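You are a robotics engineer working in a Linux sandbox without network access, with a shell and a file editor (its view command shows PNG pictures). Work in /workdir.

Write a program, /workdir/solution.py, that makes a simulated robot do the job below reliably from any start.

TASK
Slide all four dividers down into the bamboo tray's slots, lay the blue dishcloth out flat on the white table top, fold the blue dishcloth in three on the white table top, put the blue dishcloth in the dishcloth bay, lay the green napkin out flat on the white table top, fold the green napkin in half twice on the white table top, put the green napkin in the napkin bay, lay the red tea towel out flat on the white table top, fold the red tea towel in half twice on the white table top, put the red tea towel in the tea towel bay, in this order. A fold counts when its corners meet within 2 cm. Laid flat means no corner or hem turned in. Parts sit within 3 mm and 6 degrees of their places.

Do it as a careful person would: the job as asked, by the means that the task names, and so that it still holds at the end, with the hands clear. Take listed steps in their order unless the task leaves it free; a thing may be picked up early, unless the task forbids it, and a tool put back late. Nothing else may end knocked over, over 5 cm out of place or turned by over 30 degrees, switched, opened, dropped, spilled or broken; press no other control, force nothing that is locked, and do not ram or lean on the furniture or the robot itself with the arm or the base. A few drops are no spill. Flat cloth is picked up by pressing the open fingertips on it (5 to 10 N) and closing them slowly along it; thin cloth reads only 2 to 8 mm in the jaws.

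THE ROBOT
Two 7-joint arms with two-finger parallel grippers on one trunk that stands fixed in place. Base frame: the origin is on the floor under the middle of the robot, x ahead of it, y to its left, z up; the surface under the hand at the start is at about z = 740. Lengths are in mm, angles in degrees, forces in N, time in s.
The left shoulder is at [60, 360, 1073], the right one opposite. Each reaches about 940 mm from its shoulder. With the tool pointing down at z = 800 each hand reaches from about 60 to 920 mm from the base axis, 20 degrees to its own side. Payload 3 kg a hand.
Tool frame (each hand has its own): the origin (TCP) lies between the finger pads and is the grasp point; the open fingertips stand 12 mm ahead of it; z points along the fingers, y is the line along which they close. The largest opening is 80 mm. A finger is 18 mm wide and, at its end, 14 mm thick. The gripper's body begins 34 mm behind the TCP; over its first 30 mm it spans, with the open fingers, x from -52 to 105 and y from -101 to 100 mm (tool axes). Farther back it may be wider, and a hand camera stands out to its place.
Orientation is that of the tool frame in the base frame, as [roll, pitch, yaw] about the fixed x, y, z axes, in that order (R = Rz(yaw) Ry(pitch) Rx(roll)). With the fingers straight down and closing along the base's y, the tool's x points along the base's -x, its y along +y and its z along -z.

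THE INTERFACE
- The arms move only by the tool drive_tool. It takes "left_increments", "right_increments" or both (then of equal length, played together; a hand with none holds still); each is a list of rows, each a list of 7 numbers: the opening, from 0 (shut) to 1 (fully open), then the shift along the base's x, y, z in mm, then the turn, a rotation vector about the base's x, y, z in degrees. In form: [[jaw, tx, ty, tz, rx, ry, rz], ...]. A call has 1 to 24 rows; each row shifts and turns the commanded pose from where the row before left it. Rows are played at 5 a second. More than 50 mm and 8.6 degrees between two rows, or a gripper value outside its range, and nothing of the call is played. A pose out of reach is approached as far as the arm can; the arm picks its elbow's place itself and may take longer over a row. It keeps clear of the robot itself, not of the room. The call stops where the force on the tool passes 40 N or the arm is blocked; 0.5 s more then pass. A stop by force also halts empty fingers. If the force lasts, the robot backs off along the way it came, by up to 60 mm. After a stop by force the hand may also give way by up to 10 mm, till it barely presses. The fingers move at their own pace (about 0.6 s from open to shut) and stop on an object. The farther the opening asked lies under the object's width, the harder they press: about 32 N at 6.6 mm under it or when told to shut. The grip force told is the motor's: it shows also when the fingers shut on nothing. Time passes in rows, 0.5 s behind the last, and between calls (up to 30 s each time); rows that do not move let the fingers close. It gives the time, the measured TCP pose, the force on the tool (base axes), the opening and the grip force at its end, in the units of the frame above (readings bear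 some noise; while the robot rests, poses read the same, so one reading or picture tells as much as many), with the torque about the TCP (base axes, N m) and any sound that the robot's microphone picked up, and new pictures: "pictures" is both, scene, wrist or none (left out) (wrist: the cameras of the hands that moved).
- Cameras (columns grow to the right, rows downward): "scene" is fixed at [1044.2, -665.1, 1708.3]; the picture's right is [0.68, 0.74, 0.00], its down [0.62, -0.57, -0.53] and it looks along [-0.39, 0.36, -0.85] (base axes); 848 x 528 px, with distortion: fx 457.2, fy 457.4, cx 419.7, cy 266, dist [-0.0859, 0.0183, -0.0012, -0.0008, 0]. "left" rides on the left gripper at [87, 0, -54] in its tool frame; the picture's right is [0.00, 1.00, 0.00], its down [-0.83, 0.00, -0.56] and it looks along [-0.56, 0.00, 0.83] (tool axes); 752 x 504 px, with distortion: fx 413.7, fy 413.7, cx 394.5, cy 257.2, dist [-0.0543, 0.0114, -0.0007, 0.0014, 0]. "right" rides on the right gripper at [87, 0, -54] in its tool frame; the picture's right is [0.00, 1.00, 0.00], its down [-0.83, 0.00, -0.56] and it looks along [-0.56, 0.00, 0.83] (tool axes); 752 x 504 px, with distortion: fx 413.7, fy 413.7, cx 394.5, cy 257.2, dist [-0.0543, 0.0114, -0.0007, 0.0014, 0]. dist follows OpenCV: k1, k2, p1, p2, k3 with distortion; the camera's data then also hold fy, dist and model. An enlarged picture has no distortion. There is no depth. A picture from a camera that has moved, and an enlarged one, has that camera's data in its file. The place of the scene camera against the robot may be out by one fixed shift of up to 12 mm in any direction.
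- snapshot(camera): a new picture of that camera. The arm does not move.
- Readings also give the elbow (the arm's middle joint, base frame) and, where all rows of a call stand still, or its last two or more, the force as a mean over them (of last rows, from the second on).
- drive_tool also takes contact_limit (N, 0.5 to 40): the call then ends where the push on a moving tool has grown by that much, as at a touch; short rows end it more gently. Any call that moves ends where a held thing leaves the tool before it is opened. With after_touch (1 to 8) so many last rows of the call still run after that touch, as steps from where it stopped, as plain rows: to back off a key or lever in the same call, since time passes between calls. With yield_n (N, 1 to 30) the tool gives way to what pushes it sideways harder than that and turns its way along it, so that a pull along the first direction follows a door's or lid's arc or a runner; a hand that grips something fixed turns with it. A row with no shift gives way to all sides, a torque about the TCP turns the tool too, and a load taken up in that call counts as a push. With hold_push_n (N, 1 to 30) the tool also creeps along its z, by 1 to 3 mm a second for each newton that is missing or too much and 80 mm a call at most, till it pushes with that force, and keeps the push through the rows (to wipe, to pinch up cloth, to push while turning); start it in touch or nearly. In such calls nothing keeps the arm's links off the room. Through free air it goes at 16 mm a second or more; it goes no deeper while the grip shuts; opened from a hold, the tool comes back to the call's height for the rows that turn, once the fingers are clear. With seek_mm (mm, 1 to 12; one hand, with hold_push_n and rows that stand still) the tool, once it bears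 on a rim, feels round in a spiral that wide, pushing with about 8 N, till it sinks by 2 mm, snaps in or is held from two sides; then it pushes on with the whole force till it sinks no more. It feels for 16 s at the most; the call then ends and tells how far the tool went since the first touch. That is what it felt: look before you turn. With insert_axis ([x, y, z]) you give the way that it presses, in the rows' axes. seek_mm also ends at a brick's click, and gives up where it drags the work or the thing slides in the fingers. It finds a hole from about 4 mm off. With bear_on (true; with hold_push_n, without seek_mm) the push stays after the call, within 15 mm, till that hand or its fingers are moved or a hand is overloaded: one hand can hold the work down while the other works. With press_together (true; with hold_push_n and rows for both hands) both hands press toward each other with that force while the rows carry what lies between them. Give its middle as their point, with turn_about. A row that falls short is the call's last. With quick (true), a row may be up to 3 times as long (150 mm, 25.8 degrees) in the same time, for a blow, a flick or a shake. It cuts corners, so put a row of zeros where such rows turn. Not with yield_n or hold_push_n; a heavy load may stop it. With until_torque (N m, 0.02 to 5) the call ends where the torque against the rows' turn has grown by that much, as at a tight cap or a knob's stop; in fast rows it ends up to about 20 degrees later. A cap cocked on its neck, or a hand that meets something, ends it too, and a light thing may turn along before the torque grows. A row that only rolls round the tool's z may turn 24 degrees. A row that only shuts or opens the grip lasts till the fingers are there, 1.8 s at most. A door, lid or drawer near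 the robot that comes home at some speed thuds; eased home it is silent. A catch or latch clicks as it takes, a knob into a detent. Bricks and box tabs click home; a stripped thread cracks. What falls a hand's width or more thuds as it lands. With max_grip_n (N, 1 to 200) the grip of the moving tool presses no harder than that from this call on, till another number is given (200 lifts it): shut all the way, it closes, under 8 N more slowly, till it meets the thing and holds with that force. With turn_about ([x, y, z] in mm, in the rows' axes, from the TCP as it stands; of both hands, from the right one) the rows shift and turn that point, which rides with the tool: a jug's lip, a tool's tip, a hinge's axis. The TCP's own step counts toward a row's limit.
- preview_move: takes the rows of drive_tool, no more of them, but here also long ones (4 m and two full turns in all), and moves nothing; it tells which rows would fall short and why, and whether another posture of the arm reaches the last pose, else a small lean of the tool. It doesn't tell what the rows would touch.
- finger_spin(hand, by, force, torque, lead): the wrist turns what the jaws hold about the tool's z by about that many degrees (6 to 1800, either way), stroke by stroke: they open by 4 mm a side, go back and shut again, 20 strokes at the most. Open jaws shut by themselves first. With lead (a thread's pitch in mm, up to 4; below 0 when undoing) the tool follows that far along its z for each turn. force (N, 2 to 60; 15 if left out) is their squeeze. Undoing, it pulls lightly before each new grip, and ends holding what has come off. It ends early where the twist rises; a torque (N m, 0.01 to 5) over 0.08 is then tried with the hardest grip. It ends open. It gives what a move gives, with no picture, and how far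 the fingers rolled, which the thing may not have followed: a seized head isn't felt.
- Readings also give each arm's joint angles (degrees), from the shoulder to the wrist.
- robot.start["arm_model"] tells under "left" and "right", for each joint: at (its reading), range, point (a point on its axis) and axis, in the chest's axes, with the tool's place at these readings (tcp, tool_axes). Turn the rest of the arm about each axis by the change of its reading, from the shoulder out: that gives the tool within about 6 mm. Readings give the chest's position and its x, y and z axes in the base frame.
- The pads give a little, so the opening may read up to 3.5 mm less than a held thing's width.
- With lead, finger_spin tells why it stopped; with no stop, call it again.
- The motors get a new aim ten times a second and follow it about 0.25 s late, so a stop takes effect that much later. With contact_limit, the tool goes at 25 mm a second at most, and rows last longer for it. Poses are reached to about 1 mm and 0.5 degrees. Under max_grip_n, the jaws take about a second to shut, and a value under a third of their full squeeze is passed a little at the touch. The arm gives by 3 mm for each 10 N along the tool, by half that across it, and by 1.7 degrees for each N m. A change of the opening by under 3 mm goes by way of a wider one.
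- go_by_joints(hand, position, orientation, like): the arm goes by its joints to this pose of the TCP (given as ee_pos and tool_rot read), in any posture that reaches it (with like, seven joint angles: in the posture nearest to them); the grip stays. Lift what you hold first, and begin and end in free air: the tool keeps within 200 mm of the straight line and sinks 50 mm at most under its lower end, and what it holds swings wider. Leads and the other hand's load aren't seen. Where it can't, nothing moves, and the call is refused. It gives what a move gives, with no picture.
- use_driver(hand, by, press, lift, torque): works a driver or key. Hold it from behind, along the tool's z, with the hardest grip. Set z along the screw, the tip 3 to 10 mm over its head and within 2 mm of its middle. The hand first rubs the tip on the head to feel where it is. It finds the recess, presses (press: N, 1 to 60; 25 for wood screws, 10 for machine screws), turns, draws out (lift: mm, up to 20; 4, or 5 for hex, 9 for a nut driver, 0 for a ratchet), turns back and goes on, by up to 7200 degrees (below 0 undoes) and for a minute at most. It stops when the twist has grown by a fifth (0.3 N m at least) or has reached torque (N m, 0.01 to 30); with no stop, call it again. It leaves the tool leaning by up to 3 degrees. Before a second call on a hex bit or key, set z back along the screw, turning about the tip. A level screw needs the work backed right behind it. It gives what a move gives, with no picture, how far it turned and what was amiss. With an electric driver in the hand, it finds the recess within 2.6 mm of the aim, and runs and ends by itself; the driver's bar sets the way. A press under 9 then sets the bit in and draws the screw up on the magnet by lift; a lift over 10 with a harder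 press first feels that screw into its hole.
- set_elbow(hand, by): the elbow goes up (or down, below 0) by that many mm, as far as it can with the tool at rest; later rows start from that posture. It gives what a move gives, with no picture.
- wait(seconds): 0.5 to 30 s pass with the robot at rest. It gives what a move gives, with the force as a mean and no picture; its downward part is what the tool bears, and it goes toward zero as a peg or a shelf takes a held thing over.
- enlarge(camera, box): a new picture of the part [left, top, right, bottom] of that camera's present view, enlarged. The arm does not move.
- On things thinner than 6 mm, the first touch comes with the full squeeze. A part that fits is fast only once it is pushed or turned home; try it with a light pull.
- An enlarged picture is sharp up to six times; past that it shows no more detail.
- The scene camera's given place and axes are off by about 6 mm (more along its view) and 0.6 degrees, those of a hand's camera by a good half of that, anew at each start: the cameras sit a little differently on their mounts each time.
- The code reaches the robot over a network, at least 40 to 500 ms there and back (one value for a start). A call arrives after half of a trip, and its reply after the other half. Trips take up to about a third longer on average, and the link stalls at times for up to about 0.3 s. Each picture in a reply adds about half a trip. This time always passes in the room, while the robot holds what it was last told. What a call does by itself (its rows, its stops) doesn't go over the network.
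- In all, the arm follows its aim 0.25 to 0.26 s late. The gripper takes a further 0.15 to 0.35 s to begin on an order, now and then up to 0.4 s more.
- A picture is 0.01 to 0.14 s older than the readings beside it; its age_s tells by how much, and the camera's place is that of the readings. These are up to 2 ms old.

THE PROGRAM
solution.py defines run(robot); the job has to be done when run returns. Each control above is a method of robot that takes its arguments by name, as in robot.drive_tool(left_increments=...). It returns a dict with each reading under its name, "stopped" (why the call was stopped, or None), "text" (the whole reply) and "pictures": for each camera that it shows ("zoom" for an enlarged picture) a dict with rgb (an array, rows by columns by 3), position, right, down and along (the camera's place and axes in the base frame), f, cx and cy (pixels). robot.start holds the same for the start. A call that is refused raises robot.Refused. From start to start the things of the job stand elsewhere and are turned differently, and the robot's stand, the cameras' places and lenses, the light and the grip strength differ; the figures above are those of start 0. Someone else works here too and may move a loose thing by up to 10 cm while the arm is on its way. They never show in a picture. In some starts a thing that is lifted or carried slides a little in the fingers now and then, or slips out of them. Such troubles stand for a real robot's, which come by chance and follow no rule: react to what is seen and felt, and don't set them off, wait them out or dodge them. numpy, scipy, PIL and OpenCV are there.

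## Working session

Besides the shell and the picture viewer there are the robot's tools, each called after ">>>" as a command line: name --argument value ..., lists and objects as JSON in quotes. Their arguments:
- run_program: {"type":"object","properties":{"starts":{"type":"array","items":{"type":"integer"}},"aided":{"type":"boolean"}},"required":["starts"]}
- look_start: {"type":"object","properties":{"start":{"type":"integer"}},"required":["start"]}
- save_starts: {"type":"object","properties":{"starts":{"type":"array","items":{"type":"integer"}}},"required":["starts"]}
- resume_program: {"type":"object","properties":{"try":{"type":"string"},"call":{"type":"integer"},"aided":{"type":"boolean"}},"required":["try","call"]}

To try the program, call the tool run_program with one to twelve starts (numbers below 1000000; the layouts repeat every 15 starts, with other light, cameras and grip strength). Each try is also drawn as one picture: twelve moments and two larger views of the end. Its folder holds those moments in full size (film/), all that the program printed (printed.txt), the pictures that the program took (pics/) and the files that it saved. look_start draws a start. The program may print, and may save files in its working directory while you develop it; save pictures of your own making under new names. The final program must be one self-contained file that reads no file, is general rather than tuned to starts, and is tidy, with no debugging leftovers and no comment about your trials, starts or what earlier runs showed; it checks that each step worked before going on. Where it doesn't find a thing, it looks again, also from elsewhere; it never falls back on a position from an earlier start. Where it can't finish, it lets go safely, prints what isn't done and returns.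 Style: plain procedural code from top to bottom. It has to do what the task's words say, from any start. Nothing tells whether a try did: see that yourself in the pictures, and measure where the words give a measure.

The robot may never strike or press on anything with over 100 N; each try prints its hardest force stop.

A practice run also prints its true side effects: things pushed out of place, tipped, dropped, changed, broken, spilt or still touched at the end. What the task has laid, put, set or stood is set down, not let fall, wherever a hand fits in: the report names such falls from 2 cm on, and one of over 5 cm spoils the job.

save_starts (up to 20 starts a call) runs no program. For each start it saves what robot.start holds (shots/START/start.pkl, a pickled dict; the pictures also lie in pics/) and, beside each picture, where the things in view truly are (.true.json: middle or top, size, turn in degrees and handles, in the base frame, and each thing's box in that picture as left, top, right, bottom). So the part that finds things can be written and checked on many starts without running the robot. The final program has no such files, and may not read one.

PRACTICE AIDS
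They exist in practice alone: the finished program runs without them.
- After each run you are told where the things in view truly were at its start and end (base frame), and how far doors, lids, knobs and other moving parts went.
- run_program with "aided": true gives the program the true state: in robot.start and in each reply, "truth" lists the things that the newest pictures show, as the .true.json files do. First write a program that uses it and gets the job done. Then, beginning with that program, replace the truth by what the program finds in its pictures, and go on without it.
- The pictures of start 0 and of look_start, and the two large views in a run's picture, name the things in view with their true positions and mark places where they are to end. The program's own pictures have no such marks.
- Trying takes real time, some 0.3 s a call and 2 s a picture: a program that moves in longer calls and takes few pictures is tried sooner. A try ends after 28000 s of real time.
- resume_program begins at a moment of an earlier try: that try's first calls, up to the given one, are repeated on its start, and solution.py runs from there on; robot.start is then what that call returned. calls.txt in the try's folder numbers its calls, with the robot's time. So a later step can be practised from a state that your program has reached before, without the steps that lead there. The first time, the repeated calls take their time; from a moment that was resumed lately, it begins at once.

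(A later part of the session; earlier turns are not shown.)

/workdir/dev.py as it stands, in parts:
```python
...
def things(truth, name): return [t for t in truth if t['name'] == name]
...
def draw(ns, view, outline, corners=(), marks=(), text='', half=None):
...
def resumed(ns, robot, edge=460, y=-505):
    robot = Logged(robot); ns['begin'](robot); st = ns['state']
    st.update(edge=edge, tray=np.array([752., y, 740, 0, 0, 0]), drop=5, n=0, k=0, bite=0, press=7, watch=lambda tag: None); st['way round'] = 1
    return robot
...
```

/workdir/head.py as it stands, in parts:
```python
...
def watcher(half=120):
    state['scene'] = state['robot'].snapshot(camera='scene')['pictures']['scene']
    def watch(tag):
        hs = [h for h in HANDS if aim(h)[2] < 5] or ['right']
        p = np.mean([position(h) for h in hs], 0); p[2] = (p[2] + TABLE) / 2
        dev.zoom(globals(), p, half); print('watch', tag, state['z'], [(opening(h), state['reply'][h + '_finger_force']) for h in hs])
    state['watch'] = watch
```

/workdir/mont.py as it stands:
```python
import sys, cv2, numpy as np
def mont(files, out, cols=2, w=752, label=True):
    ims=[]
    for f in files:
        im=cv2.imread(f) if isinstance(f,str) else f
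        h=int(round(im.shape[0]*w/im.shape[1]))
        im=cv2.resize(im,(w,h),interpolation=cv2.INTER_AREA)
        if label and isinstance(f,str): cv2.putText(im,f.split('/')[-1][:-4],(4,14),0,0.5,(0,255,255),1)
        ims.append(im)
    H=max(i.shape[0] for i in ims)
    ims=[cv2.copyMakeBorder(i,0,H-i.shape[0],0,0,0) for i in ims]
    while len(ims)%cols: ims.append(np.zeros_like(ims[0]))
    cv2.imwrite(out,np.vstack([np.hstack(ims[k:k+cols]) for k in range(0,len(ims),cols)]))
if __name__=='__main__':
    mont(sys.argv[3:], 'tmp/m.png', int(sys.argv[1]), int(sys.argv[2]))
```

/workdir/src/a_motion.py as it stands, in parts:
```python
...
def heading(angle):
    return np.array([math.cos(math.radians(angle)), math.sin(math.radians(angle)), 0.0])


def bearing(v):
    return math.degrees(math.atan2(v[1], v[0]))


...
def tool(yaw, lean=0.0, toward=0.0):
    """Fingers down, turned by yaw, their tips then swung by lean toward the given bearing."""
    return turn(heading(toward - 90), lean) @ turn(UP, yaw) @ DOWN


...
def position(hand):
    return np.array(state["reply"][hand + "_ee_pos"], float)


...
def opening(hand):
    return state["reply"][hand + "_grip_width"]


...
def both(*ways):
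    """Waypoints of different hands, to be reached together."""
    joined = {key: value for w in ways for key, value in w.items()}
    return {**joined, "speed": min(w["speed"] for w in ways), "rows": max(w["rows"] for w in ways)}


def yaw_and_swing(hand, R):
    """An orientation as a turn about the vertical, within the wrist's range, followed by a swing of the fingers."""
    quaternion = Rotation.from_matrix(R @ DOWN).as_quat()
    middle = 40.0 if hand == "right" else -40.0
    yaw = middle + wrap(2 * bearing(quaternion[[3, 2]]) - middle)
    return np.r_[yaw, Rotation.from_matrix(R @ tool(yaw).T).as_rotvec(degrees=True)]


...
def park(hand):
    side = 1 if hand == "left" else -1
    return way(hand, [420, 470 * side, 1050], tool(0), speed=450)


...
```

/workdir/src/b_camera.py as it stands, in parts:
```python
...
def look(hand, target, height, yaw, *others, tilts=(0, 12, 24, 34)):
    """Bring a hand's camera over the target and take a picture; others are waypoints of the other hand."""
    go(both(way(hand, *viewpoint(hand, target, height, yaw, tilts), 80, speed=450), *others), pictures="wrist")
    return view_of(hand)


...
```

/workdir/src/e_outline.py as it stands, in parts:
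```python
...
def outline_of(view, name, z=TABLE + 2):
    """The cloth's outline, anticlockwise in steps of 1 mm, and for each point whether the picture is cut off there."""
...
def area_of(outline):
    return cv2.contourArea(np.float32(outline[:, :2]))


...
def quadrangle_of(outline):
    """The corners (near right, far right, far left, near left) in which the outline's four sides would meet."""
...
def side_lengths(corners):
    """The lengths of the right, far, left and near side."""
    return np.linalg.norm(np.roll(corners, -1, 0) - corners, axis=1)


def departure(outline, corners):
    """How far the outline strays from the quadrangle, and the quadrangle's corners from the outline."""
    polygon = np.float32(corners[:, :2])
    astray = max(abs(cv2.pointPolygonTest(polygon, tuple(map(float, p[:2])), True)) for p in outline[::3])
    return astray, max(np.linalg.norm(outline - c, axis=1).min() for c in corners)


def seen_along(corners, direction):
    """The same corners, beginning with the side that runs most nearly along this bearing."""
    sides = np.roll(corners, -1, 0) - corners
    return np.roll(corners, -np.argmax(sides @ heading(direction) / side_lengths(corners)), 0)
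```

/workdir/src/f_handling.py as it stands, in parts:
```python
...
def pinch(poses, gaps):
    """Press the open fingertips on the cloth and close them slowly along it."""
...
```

```bash
cd /workdir; cat > res8.py <<'E'
exec(open('/workdir/head.py').read())
def truth(name, tag):
    t = dev.things(state['robot'].truth or [], name)
    if t:
        c = np.array(t[0]['corners']); print(tag, 'true', c.astype(int).tolist(), 'top', t[0]['top_z'], 'spread', round(max(np.linalg.norm(a - b) for a in c for b in c)))
def show(name, near, tag, height=300):
    view = look('right', np.array(near, float) - [0.15 * height, 0, 0], height, 180 if near[1] > -300 else 150, park('left'))
    state['n'] += 1; truth(name, tag)
    keep = state['tray'].copy(); state['tray'][1] -= 100
    outline, cut = outline_of(view, name); state['tray'] = keep
    q = quadrangle_of(outline)
    print(tag, state['reply']['time'], 'area', round(area_of(outline)), side_lengths(q), np.array(departure(outline, q)))
    cv2.imwrite('f%02d.png' % state['n'], dev.draw(globals(), view, outline, [], q, '%d %s' % (state['k'], tag)))
    return outline, q
def take_edge(edge, inward, yaw, depth, lean, force, thick):
    hand, gap, u = 'right', depth + 8, heading(inward)
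    R = tool(yaw, lean, inward); y = R[:, 1] * np.sign(R[:, 1] @ u)
    p = at(edge + depth * u, TABLE + thick) - FINGERTIP * R[:, 2] - gap / 2 * y
    p[2] = max(p[2], TABLE + FINGERTIP * math.cos(math.radians(lean)) + (gap / 2 + 14) * math.sin(math.radians(lean)))
    go(both(way(hand, p + 80 * UP, R, gap, speed=450), park('left')))
    go(way(hand, p + 25 * UP, speed=140), way(hand, p + 3 * UP, speed=50))
    go(way(hand, rows=5), hold_push_n=force); print('pressed', position(hand), p, state['reply']['right_force'])
    state['watch']('pressed')
    p = aim(hand)[0]
    go(way(hand, jaw=gap * 7 / 8), way(hand, p + at(y, 0) * (gap - 8) * 7 / 16, jaw=0, rows=7), way(hand, p + at(y, 0) * (gap - 8) / 2), way(hand, rows=2), hold_push_n=force)
    print('closed', position(hand), opening(hand), state['reply']['right_force'], state['reply']['stopped'])
    state['watch']('closed')
def tow(length, travel, wall, end_y, spin=0):
    hand = 'right'; p, R, _ = aim(hand); yaw = yaw_and_swing(hand, R)[0]
    tail = p - length * heading(travel)
    go(way(hand, p + 12 * UP + 0 * heading(travel), tool(yaw), speed=60))
    if spin:
        n = 6
        go(*[way(hand, at(tail + (length + 4 * k) * heading(travel + spin * k / n), p[2] + 14), tool(yaw + spin * k / n), speed=120) for k in range(1, n + 1)])
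        state['watch']('turned')
    x = aim(hand)[0][0]
    go(way(hand, [x, wall + 90, p[2] + 18], speed=120), way(hand, [x, wall + 25, 825], speed=120), way(hand, [x, wall - 30, 825], speed=120))
    state['watch']('rim')
    go(way(hand, [x, wall - 70, 815], speed=100), way(hand, [x, end_y + 40, 782], speed=100), way(hand, [x, end_y, 770], speed=80), way(hand, [x, end_y, 764], speed=40))
    state['watch']('in'); print('held', opening(hand))
    go(way(hand, jaw=36), way(hand, rows=2), way(hand, [x, end_y, 850], speed=100))
    return np.array([x, end_y + length / 2, TABLE])
def run(robot):
    k = int(os.getcwd().split('start')[-1])
    y = {90: -556, 89: -454.4, 95: -505}.get(k, -505)
    robot = dev.resumed(globals(), robot, 460, y); state['k'] = k; watcher(60)
    print('real', time.strftime('%X'))
    name = 'green napkin' if k == 90 else 'blue dishcloth'
    outline, q = show(name, [600, -70, TABLE] if k == 90 else [690, 0, TABLE], 'before', 330)
    if k == 90:
        q = seen_along(q, 0)
        take_edge((q[0] + q[3]) / 2, 0, 90, 32, 0, 3, 6)
        near = tow(105, 180, y + 158, y - 20, 90)
    else:
        q = seen_along(q, 0); edge = (q[0] + q[1]) / 2; inward = bearing(q[2] + q[3] - q[0] - q[1])
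        if k == 89:
            take_edge(edge, inward, inward - 90, 26, 15, 7, 11)
        else:
            state['press'] = 9
            pinch({'right': (edge + 20 * heading(inward), tool(inward))}, {'right': 80}); state['watch']('closed')
        near = tow(225, -90, y + 158, y - 148 + 42)
    show(name, near, 'stowed', 330)
    print('real', time.strftime('%X'))
E
cp res8.py solution.py; head -1 runs/027_start95/notes.txt; grep -n "^57 \|^56 " runs/027_start89/calls.txt runs/027_start95/calls.txt
```

```text
[5] calibrated [ 752.03 -455.2   740.      0.02    0.      0.  ] 475 [-2.52  0.7  -9.39 -0.5   0.41  0.2 ] [np.float32(0.27486837), np.float32(0.0066154404)] 462.0
runs/027_start89/calls.txt:56:56 156.9 s drive_tool
runs/027_start89/calls.txt:57:57 159.8 s drive_tool
runs/027_start95/calls.txt:56:56 167.1 s drive_tool
runs/027_start95/calls.txt:57:57 170.3 s drive_tool
```

```bash
cd /workdir; cat >> dev.py <<'E'
def restore(ns, folder):
    """Practice only: the calibration that an earlier try printed."""
    import re
    st = ns['state']
    for line in open('/workdir/runs/%s/notes.txt' % folder):
        groups = [np.array(g.split(), float) for g in re.findall(r'\[([-0-9. e]+)\]', line)[1:]]
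        if ' calibrated ' in line:
            st['tray'] = groups[0]; st['mount']['right'] = groups[1]; st['edge'] = float(line.split()[-1])
        elif re.match(r'\[\d+\] left \d+ \[', line): st['mount']['left'] = groups[0]
E
sed -i "s/robot = dev.resumed(globals(), robot, 460, y); state\['k'\] = k;/robot = dev.resumed(globals(), robot); dev.restore(globals(), '027_start%d' % k); y = state['tray'][1]; state['k'] = k;/" res8.py; cp res8.py solution.py; grep -n restore solution.py; python3 -c "
import dev,numpy as np
ns={'state':{'mount':{}}}; dev.restore(ns,'027_start90'); print(ns)"
```

```text
46:    robot = dev.resumed(globals(), robot); dev.restore(globals(), '027_start%d' % k); y = state['tray'][1]; state['k'] = k; watcher(60)
{'state': {'mount': {'right': array([-0.61, -0.91,  9.27, -0.14,  0.74,  0.57]), 'left': array([-1.54, -0.46,  1.6 , -0.07, -0.06, -0.2 ])}, 'tray': array([ 7.5147e+02, -5.5597e+02,  7.4000e+02, -1.1000e-01,  0.0000e+00,
        0.0000e+00]), 'edge': 460.0}}
```

>>> resume_program --try "027_start90" --call 77 --aided true

```text
start 90: the program ran to its end; ended at 233 s after 17 calls; force stops 3, the hardest at 40 N; side effects: none; picture: runs/028_start90/film.png
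truly, at the start (base frame, mm): tray divider middle [514.0, -163.0, 760.0], turned -85.0 degrees; tray divider middle [582.0, -229.0, 760.0], turned -83.0 degrees; tray divider middle [654.0, -225.0, 760.0], turned -91.0 degrees; tray divider middle [829.0, -235.0, 760.0], turned 128.0 degrees; blue dishcloth middle [560.0, 104.0, 755.0]; white table top top [820.0, -200.0, 740.0], turned -90.0 degrees; dishcloth bay top [575.0, -555.0, 745.0], turned -90.0 degrees; green napkin middle [815.0, 99.0, 756.0]; napkin bay top [725.0, -555.0, 745.0], turned -90.0 degrees; red tea towel middle [696.0, 326.0, 766.0]; tea towel bay top [902.0, -555.0, 745.0], turned -90.0 degrees
truly, at the end (base frame, mm): tray divider middle [562.0, -776.0, 746.0], turned -179.0 degrees; tray divider middle [561.0, -819.0, 746.0], turned 180.0 degrees; tray divider middle [580.0, -777.0, 758.0], turned -178.0 degrees; tray divider middle [590.0, -741.0, 757.0], turned 2.0 degrees; blue dishcloth middle [799.0, -607.0, 768.0]; white table top top [820.0, -200.0, 740.0], turned -90.0 degrees; dishcloth bay top [576.0, -555.0, 745.0], turned -90.0 degrees; green napkin middle [650.0, -527.0, 752.0]; napkin bay top [726.0, -555.0, 745.0], turned -90.0 degrees; red tea towel middle [696.0, 326.0, 766.0]; tea towel bay top [902.0, -555.0, 745.0], turned -90.0 degrees; bamboo drawer tray middle [752.0, -555.0, 763.0], turned -90.0 degrees
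```

>>> resume_program --try "027_start89" --call 57 --aided true

```text
start 89: the program ran to its end; ended at 186 s after 15 calls; force stops 0; side effects: none; picture: runs/029_start89/film.png
truly, at the start (base frame, mm): tray divider middle [502.0, -123.0, 760.0], turned -88.0 degrees; tray divider middle [639.0, -80.0, 760.0], turned -67.0 degrees; tray divider middle [867.0, -73.0, 760.0], turned -89.0 degrees; tray divider middle [770.0, -101.0, 760.0], turned -83.0 degrees; blue dishcloth middle [570.0, 202.0, 756.0]; white table top top [820.0, -100.0, 740.0], turned -90.0 degrees; dishcloth bay top [575.0, -455.0, 745.0], turned -90.0 degrees; green napkin middle [816.0, 187.0, 756.0]; napkin bay top [725.0, -455.0, 745.0], turned -90.0 degrees; red tea towel middle [675.0, 426.0, 759.0]; tea towel bay top [902.0, -455.0, 745.0], turned -90.0 degrees; bamboo drawer tray middle [752.0, -455.0, 763.0], turned -90.0 degrees
truly, at the end (base frame, mm): tray divider middle [562.0, -701.0, 746.0], turned 172.0 degrees; tray divider middle [569.0, -650.0, 746.0], turned 173.0 degrees; tray divider middle [580.0, -684.0, 758.0], turned 180.0 degrees; tray divider middle [586.0, -637.0, 758.0], turned 180.0 degrees; blue dishcloth middle [709.0, -420.0, 758.0]; white table top top [820.0, -100.0, 740.0], turned -90.0 degrees; dishcloth bay top [576.0, -455.0, 745.0], turned -90.0 degrees; green napkin middle [903.0, 530.0, 758.0]; napkin bay top [726.0, -455.0, 745.0], turned -90.0 degrees; red tea towel middle [675.0, 426.0, 759.0]; tea towel bay top [902.0, -455.0, 745.0], turned -90.0 degrees; bamboo drawer tray middle [752.0, -455.0, 763.0], turned -90.0 degrees
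```

>>> resume_program --try "027_start95" --call 57 --aided true

```text
start 95: the program ran to its end; ended at 197 s after 14 calls; force stops 0; side effects: none; picture: runs/030_start95/film.png
truly, at the start (base frame, mm): tray divider middle [511.0, -106.0, 760.0], turned -91.0 degrees; tray divider middle [818.0, -99.0, 760.0], turned 80.0 degrees; tray divider middle [674.0, -126.0, 760.0], turned -80.0 degrees; tray divider middle [758.0, -97.0, 760.0], turned -88.0 degrees; blue dishcloth middle [561.0, 207.0, 754.0]; white table top top [820.0, -100.0, 740.0], turned -90.0 degrees; dishcloth bay top [575.0, -455.0, 745.0], turned -90.0 degrees; green napkin middle [839.0, 221.0, 756.0]; napkin bay top [725.0, -455.0, 745.0], turned -90.0 degrees; red tea towel middle [704.0, 440.0, 760.0]; tea towel bay top [902.0, -455.0, 745.0], turned -90.0 degrees; bamboo drawer tray middle [752.0, -455.0, 763.0], turned -90.0 degrees
truly, at the end (base frame, mm): tray divider middle [548.0, -692.0, 746.0], turned 180.0 degrees; tray divider middle [577.0, -644.0, 758.0], turned -1.0 degrees; tray divider middle [626.0, -491.0, 751.0], turned -144.0 degrees; tray divider middle [584.0, -648.0, 746.0], turned -179.0 degrees; blue dishcloth middle [689.0, -444.0, 760.0]; white table top top [820.0, -100.0, 740.0], turned -90.0 degrees; dishcloth bay top [576.0, -454.0, 745.0], turned -90.0 degrees; green napkin middle [904.0, 520.0, 757.0]; napkin bay top [726.0, -454.0, 745.0], turned -90.0 degrees; red tea towel middle [704.0, 440.0, 760.0]; tea towel bay top [902.0, -455.0, 745.0], turned -90.0 degrees; bamboo drawer tray middle [752.0, -454.0, 763.0], turned -90.0 degrees
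```

```bash
cd /workdir; for R in $(ls -d runs/* | tail -3); do echo $R; cut -c1-220 $R/notes.txt; done; python3 mont.py 4 450 $(for R in $(ls -d runs/* | tail -3); do ls $R/z0*.png $R/f0*.png; done)
```

```text
runs/028_start90
[1] real 01:17:31
[2] before true [[656, 126, 743], [551, 105, 754], [531, -41, 756], [666, -6, 745]] top 769.0 spread 209
[2] before 202.4 area 20503 [199.2  114.56 121.1  172.41] [18.07 27.8 ]
[5] pressed [534.8  33.1 756.7] [534.45  32.43 758.  ] [0.6, 0.5, 1.6]
[6] watch pressed 1 [(39.9, 0.0)]
[7] closed [549.8  33.6 754.8] 4.5 [0.0, 0.3, 4.4] None
[8] watch closed 2 [(4.5, 4.3)]
[11] watch turned 3 [(2.5, 35.4)]
[13] watch rim 4 [(2.5, 35.1)]
[15] watch in 5 [(2.5, 35.1)]
[15] held 2.5
[17] stowed true [[693, -439, 747], [573, -457, 746], [606, -578, 753], [728, -591, 751]] top 779.0 spread 205
[17] stowed 233.1 area 21322 [144.81 216.17 127.11 126.99] [17.55 20.31]
[17] real 01:20:01
runs/029_start89
[1] real 01:29:17
[2] before true [[726, 97, 743], [652, 83, 745], [650, -162, 749], [739, -147, 744]] top 770.0 spread 270
[2] before 160.5 area 23961 [ 93.45 264.87  88.53 267.7 ] [10.85 14.93]
[5] pressed [ 690.9 -158.9  759.8] [ 690.3  -160.88  759.61] [-5.0, -2.5, 7.0]
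[6] watch pressed 1 [(34.0, 0.8)]
[7] closed [ 691.9 -146.4  759.8] 2.8 [0.5, -2.5, 5.4] None
[8] watch closed 2 [(2.8, 44.1)]
[11] watch rim 3 [(2.2, 44.7)]
[13] watch in 4 [(2.2, 44.2)]
[13] held 2.2
[15] stowed true [[701, -312, 773], [649, -564, 753], [710, -563, 760], [776, -331, 750]] top 791.0 spread 265
[15] stowed 186.4 area 24447 [ 72.68 246.54 119.53 310.19] [22.07 32.44]
[15] real 01:30:45
runs/030_start95
[1] real 01:39:03
[2] before true [[708, 138, 749], [648, 132, 748], [657, -135, 764], [730, -127, 752]] top 765.0 spread 278
[2] before 167.4 area 23908 [ 81.55 272.19  96.59 279.95] [16.05 17.36]
[6] pinch [80] 0 [754.    9.1] [752.4   8.2  10.4  25.7] 3.6
[7] watch closed 1 [(10.4, 25.7)]
[10] watch rim 2 [(10.3, 25.8)]
[12] watch in 3 [(10.3, 25.1)]
[12] held 10.3
[14] stowed true [[703, -307, 765], [626, -347, 748], [664, -580, 748], [720, -575, 764]] top 777.0 spread 276
[14] stowed 196.7 area 25386 [ 85.49 298.03 104.92 274.54] [23.4  26.76]
[14] real 01:41:11
```

View /workdir/tmp/m.png

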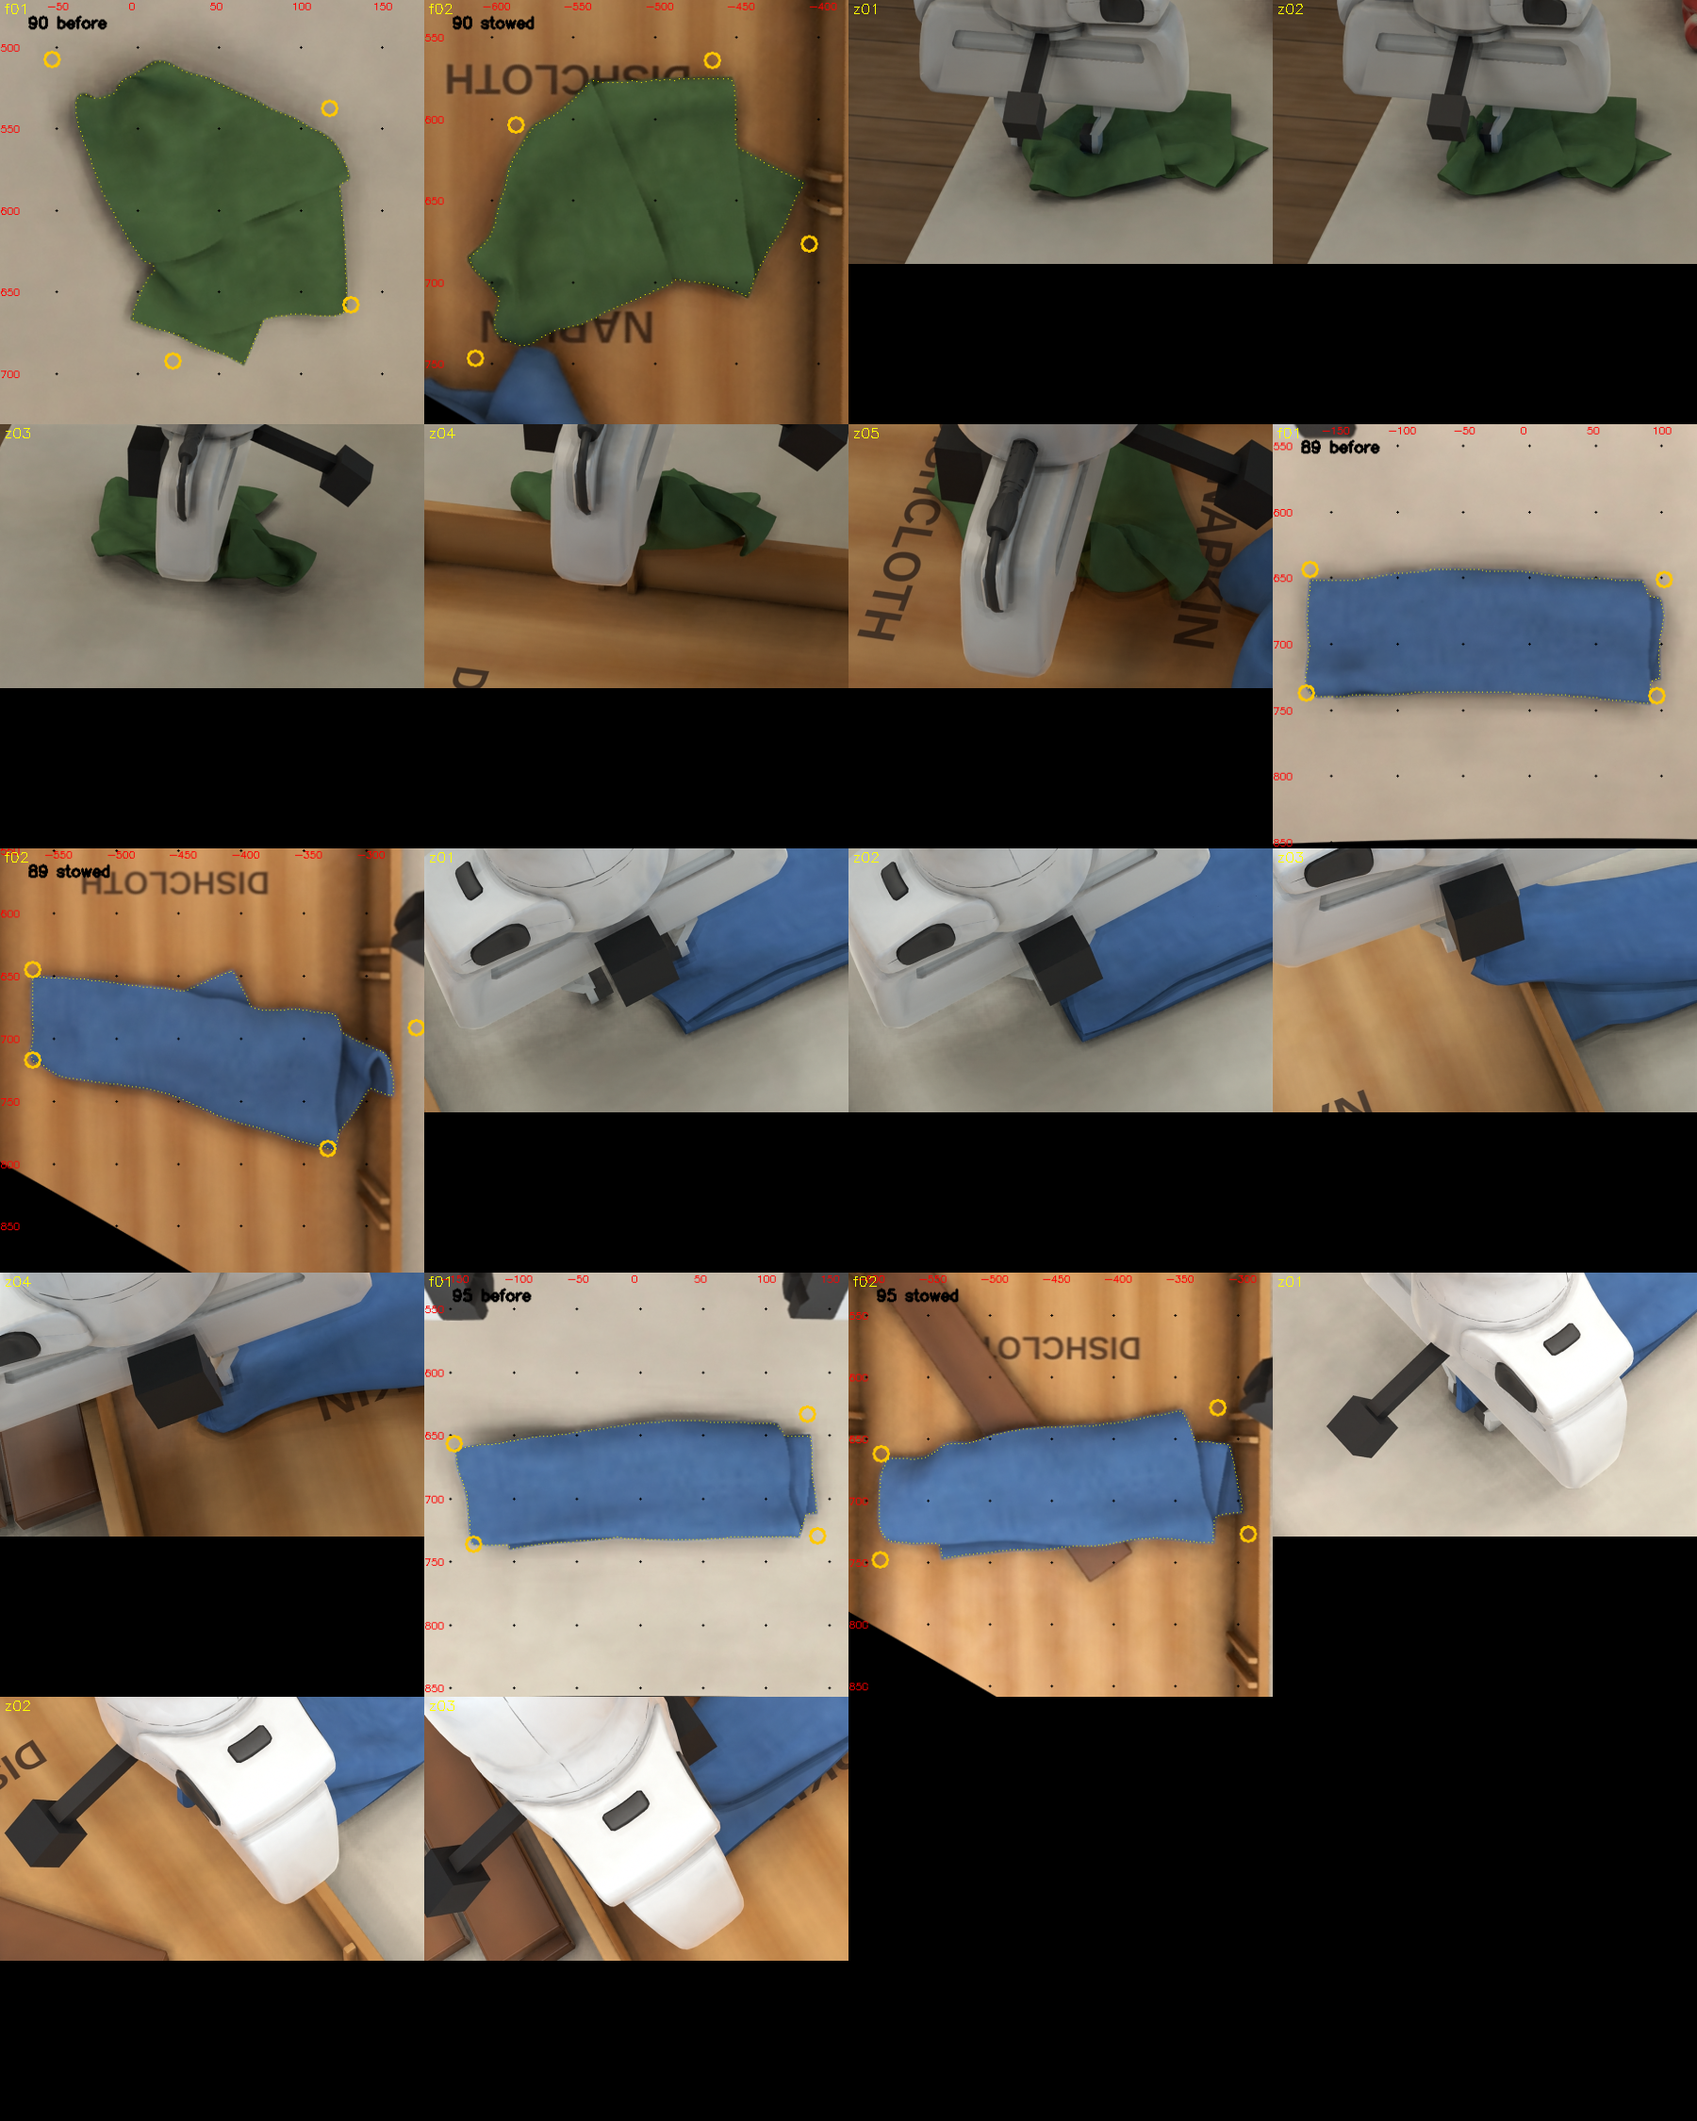

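```bash
cd /workdir; sed -n 140,332p src/d_dividers.py
```

```text
            nearer = grip + [min(720 - pose[0], -60), 10, 1]
            go(way("right", grip + [-25, 0, 2], speed=80), way("right", nearer, tool(yaw), speed=120))
            go(way("right", nearer - 10 * UP, speed=25), contact_limit=4)
    let_go_of_wood(gap=36)


def pick_divider(pose):
    """Measure a standing divider from right above, and lift it by its middle. Gives its pose, or None."""
    view = look("right", pose, 390, pose[3] % 180)
    near = standing_dividers([view], (pose[0] - 150, pose[0] + 150, pose[1] - 250, pose[1] + 250))
    near.sort(key=lambda p: distance_to(DIVIDER, p, pose[:3]))
    if not near or np.linalg.norm(near[0][:2] - pose[:2]) > 40:
        return None
    pose, points, _ = fit_outline([view], DIVIDER, near[0], (3, 2))
    print("pick", pose[[0, 1, 3]], len(points), (points[:, 1] > 5).sum(), (points[:, 1] < -5).sum(), (points[:, 0] > 149).sum(), (points[:, 0] < -149).sum())
    if min((points[:, 1] > 5).sum(), (points[:, 1] < -5).sum()) < 5 or (np.abs(points[:, 0]) > 149).sum() < 3:
        return None
    grip, R = at(pose, TABLE + GRIP_HEIGHT), tool(pose[3] % 180)
    gap = next((gap for gap in (34, 28, 23) if finger_room(grip, R, gap, near[1:]) > 5), 19)
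    go(way("right", grip + 100 * UP, R, 60, speed=450), pictures="wrist")
    again, points, _ = fit_outline([view_of("right")], DIVIDER, pose, (10, 4))
    if len(points) < 12 or np.linalg.norm(again[:2] - pose[:2]) > 7:
        print("   again", again - pose, len(points))
        return None
    go(way("right", grip + 22 * UP, jaw=gap), way("right", rows=1))
    if not go(way("right", grip + 12 * UP), way("right", grip, speed=60))["stopped"]:
        go(way("right", jaw=0))
        if holds("right", DIVIDER_THICKNESS):
            state["off middle"] = (position("right") - pose[:3]) @ heading(pose[3] % 180)
            go(way("right", at(grip, CARRY_HEIGHT), speed=150))
            return pose
    let_go_of_wood(gap=gap)
    return None


def insert_divider(n):
    """Slide the held divider into slot n.

    It is rolled so that one lower edge dips between the ribs, shifted along itself till both ends are
    inside the walls, shifted across till it meets the ribs, and then stood upright and pushed down."""
    yaw = state["tray"][3]
    across, along = heading(yaw), heading(yaw + 90)
    upright = tool(yaw + 90)
    low_edge = upright.T @ (-6 * across - GRIP_HEIGHT * UP)
    middle = slot_place(n) + state["off middle"] * along

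    def rolled(edge, roll, **pace):
        R = turn(across, -1.0) @ tool(yaw + 90, roll, yaw)
        return way("right", edge - R @ low_edge, R, **pace)

    edge = middle - 3 * across - 3 * along + (TRAY_RIM + 5) * UP
    if holds("right", DIVIDER_THICKNESS):
        go(way("right", at(middle, CARRY_HEIGHT), upright, speed=220), rolled(edge + 6 * UP, 15), rolled(edge, 15))
    if not holds("right", DIVIDER_THICKNESS):
        return False
    z0 = position("right")[2]
    go(rolled(edge, 15, rows=7), rolled(edge + 7 * along, 15, rows=6), rolled(edge + 2.5 * along, 15, rows=4),
       rolled(edge + 2.5 * along - 11 * across, 15, rows=7), hold_push_n=3)
    z1 = position("right")[2]
    edge = aim("right")[0] + aim("right")[1] @ low_edge
    go(*[rolled(edge, roll) for roll in (12, 9, 6, 3, 0)], hold_push_n=3)
    z2 = position("right")[2]
    seat = TABLE + TRAY_FLOOR + GRIP_HEIGHT
    if holds("right", DIVIDER_THICKNESS):
        go(way("right", at(aim("right")[0] + 0.5 * across, seat - 6), upright, speed=25), contact_limit=8)
    print("insert", n, np.round([z1 - z0, z2 - z0, position("right")[2] - seat], 1), (position("right") - middle)[:2], opening("right"))
    if not holds("right", DIVIDER_THICKNESS) or position("right")[2] > seat + 3:
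        return False
    go(way("right", at(middle, seat), speed=25))
    let_go_of_wood()
    return True


def turn_divider_over(spot):
    """Pass a divider that the right hand holds flat to the left one, which stands it on its edge."""
    giving, taking = tool(180, 45, 90), tool(0, 45, -90)
    p = np.array([700.0, state["tray"][1] + TRAY_WIDTH + 70, 880.0])
    grip = p + [-110, 0, 0] + 6 * giving[:, 2] - 10 * taking[:, 2]
    go(way("right", at(p, 900), tool(135), speed=200), both(way("right", p, giving), way("left", grip - 130 * taking[:, 2], taking, 64)))
    if holds("right", DIVIDER_HEIGHT):
        go(way("left", grip, speed=100))
        go(way("left", jaw=0))
    print("handover", opening("left"), opening("right"), state["reply"]["left_force"])
    go(way("right", jaw=75), way("right", p - 80 * giving[:, 2], speed=150), way("right", p + [-60, -230, 130], tool(110), speed=400))
    if holds("left", DIVIDER_THICKNESS):
        go(way("left", R=tool(0)))
        stand_divider_down("left", spot[:3] + (110 - state["off middle"]) * heading(spot[3]), tool(spot[3] - 180))
    go(way("left", at(aim("left")[0], 950), jaw=80, speed=400), park("left"))


def rescue_divider(views, standing):
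    """Find a divider that lies or leans somewhere, and stand it on the table. Gives whether one was moved."""
    y = state["tray"][1]
    views = views + [look("right", (x, y + 40), 430, 90) for x in (500, 640, 800)]
    strays = stray_dividers(views, (250, 1100, y - 260, y + 700), standing)
    print("strays", np.round(strays, 1).tolist())
    if not strays:
        return False
    pose, yaw = strays[0], strays[0][3] % 180
    close = [look("right", pose[:3] + side * heading(yaw + 90), 380, yaw) for side in (120, 0)]
    guesses = [pose, pose + [0, 0, 0, 0, 0, 90]] + stray_dividers(close, (pose[0] - 180, pose[0] + 180, pose[1] - 220, pose[1] + 220), standing)[:1]
    strays = best_dividers(close + views, guesses, (8, 4, 2), ANYHOW, 0.5, standing)
    print("closer", np.round(strays, 1).tolist())
    if not strays:
        return False
    pose, yaw = strays[0], strays[0][3] % 180
    axis = axes_of(pose)[:, 0] * -np.sign(axes_of(pose)[:, 0] @ heading(yaw))
    sine, cosine = np.abs(heading(pose[5])[1::-1])
    width, height = 12 * cosine + 41 * sine, 41 * cosine + 12 * sine
    flat, R, choices = width > height, tool(yaw), []
    for along in range(-15, 91, 15) if flat else range(-75, 76, 15):
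        p = pose[:3] + along * axis + (height / 2 - 6) * UP
        p[2] = max(p[2], TABLE + FINGERTIP + 1.5 + TRAY_FLOOR * inside_tray(p, 35))
        for play in (22, 15, 9):
            room = min(finger_room(p, R, width + play, standing), play / 2, reach_margin("right", p, R) + 15)
            choices.append((room - abs(along - 55 * flat) / 30, room, along, width + play, p))
    _, room, along, gap, grip = max(choices, key=lambda c: c[0])
    print("rescue", flat, room, along, gap, grip)
    if room < 1:
        return False
    spot = free_spot(views, standing)
    print("spot", spot)
    go(way("right", grip + 70 * UP, R, gap, speed=450), way("right", grip + 30 * UP))
    go(way("right", grip, speed=25), contact_limit=10)
    go(way("right", jaw=0))
    state["off middle"] = along
    print("gripped", opening("right"), position("right") - grip)
    if opening("right") > 8:
        go(way("right", at(grip, max(grip[2] + 40, CARRY_HEIGHT) + 45), speed=100))
    if holds("right", DIVIDER_HEIGHT):
        turn_divider_over(spot)
    elif opening("right") > 8:
        stand_divider_down("right", spot[:3] - along * heading(spot[3]), tool(spot[3]))
    else:
        let_go_of_wood()
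    return True


def put_in_dividers():
    """Fill the four slots, nearest first; the tray is drawn nearer for a slot beyond reach, and put back."""
    filled, waiting, doubt, home = state["filled"], [], False, state["tray"].copy()
    for _ in range(30):
        if len(filled) == 4:
            break
        if not waiting:
            y = state["tray"][1] + TRAY_WIDTH / 2 + 210
            views = [look("right", (x, y), 430, 90, tilts=(12, 24, 34)) for x in (540, 760)]
            waiting = standing_dividers(views, (0, 1100, y - 320, y + 420), 1.6 if doubt else 0.8)
            print("loose", np.round(waiting, 1)[:, [0, 1, 3]].tolist() if waiting else [])
            doubt = False
            if len(waiting) + len(filled) < 4 and locate_tray() is not None and rescue_divider(views, waiting):
                waiting = []
            if not waiting:
                continue
        waiting.sort(key=lambda p: reach_margin("right", p[:3], DOWN))
        pose = waiting.pop()
        if reach_margin("right", at(pose, TABLE + GRIP_HEIGHT + 100), DOWN) < 8:
            fetch_divider(pose)
            waiting = []
            continue
        n = min((k for k in range(4) if k not in filled), key=lambda k: slot_place(k)[0])
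        short = next(d for d in range(0, 600, 5) if reach_margin("right", at(slot_place(n), CARRY_HEIGHT) - [d, 0, 0], DOWN) > -3)
        if short and filled and locate_tray() is not None:
            slide_tray(state["tray"] - [short + 10, 0, 0, 0, 0, 0])
        if locate_tray() is None:
            break
        pose = pick_divider(pose)
        if pose is not None and insert_divider(n):
            filled.append(n)
            continue
        waiting, doubt = [], True
        if holds("right", DIVIDER_THICKNESS):
            stand_divider_down("right", pose, tool(pose[3] % 180))
        else:
            go(way("right", at(aim("right")[0], CARRY_HEIGHT + 60)))
    for _ in range(3):
        if locate_tray() is None or not filled or np.abs(state["tray"] - home).max() < 8 and abs(state["tray"][3] - home[3]) < 3:
            break
        slide_tray(home)
    return len(filled) == 4


def calibrate_left_camera():
    """Learn how the left camera sits on its mount, from the tray, whose pose is known."""
    x, y = state["tray"][:2]
    go(way("right", [330, -620, 1100], tool(60), speed=450))
    views = []
    for eye, yaw, tilt in (((x - 130, y + 380, 1060), -90, 34), ((x - 270, y + 300, 1100), -45, 34),
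                           ((x - 110, y + 400, 1150), -110, 25)):
        go(way("left", *camera_pose(eye, yaw, tilt), 80, speed=450), pictures="wrist")
        views.append(view_of("left"))
    _, points, state["mount"]["left"] = fit_outline(views, tray_shape(), state["tray"], (14, 8, 4, 2), [], True)
    print("left", len(points), state["mount"]["left"])
```

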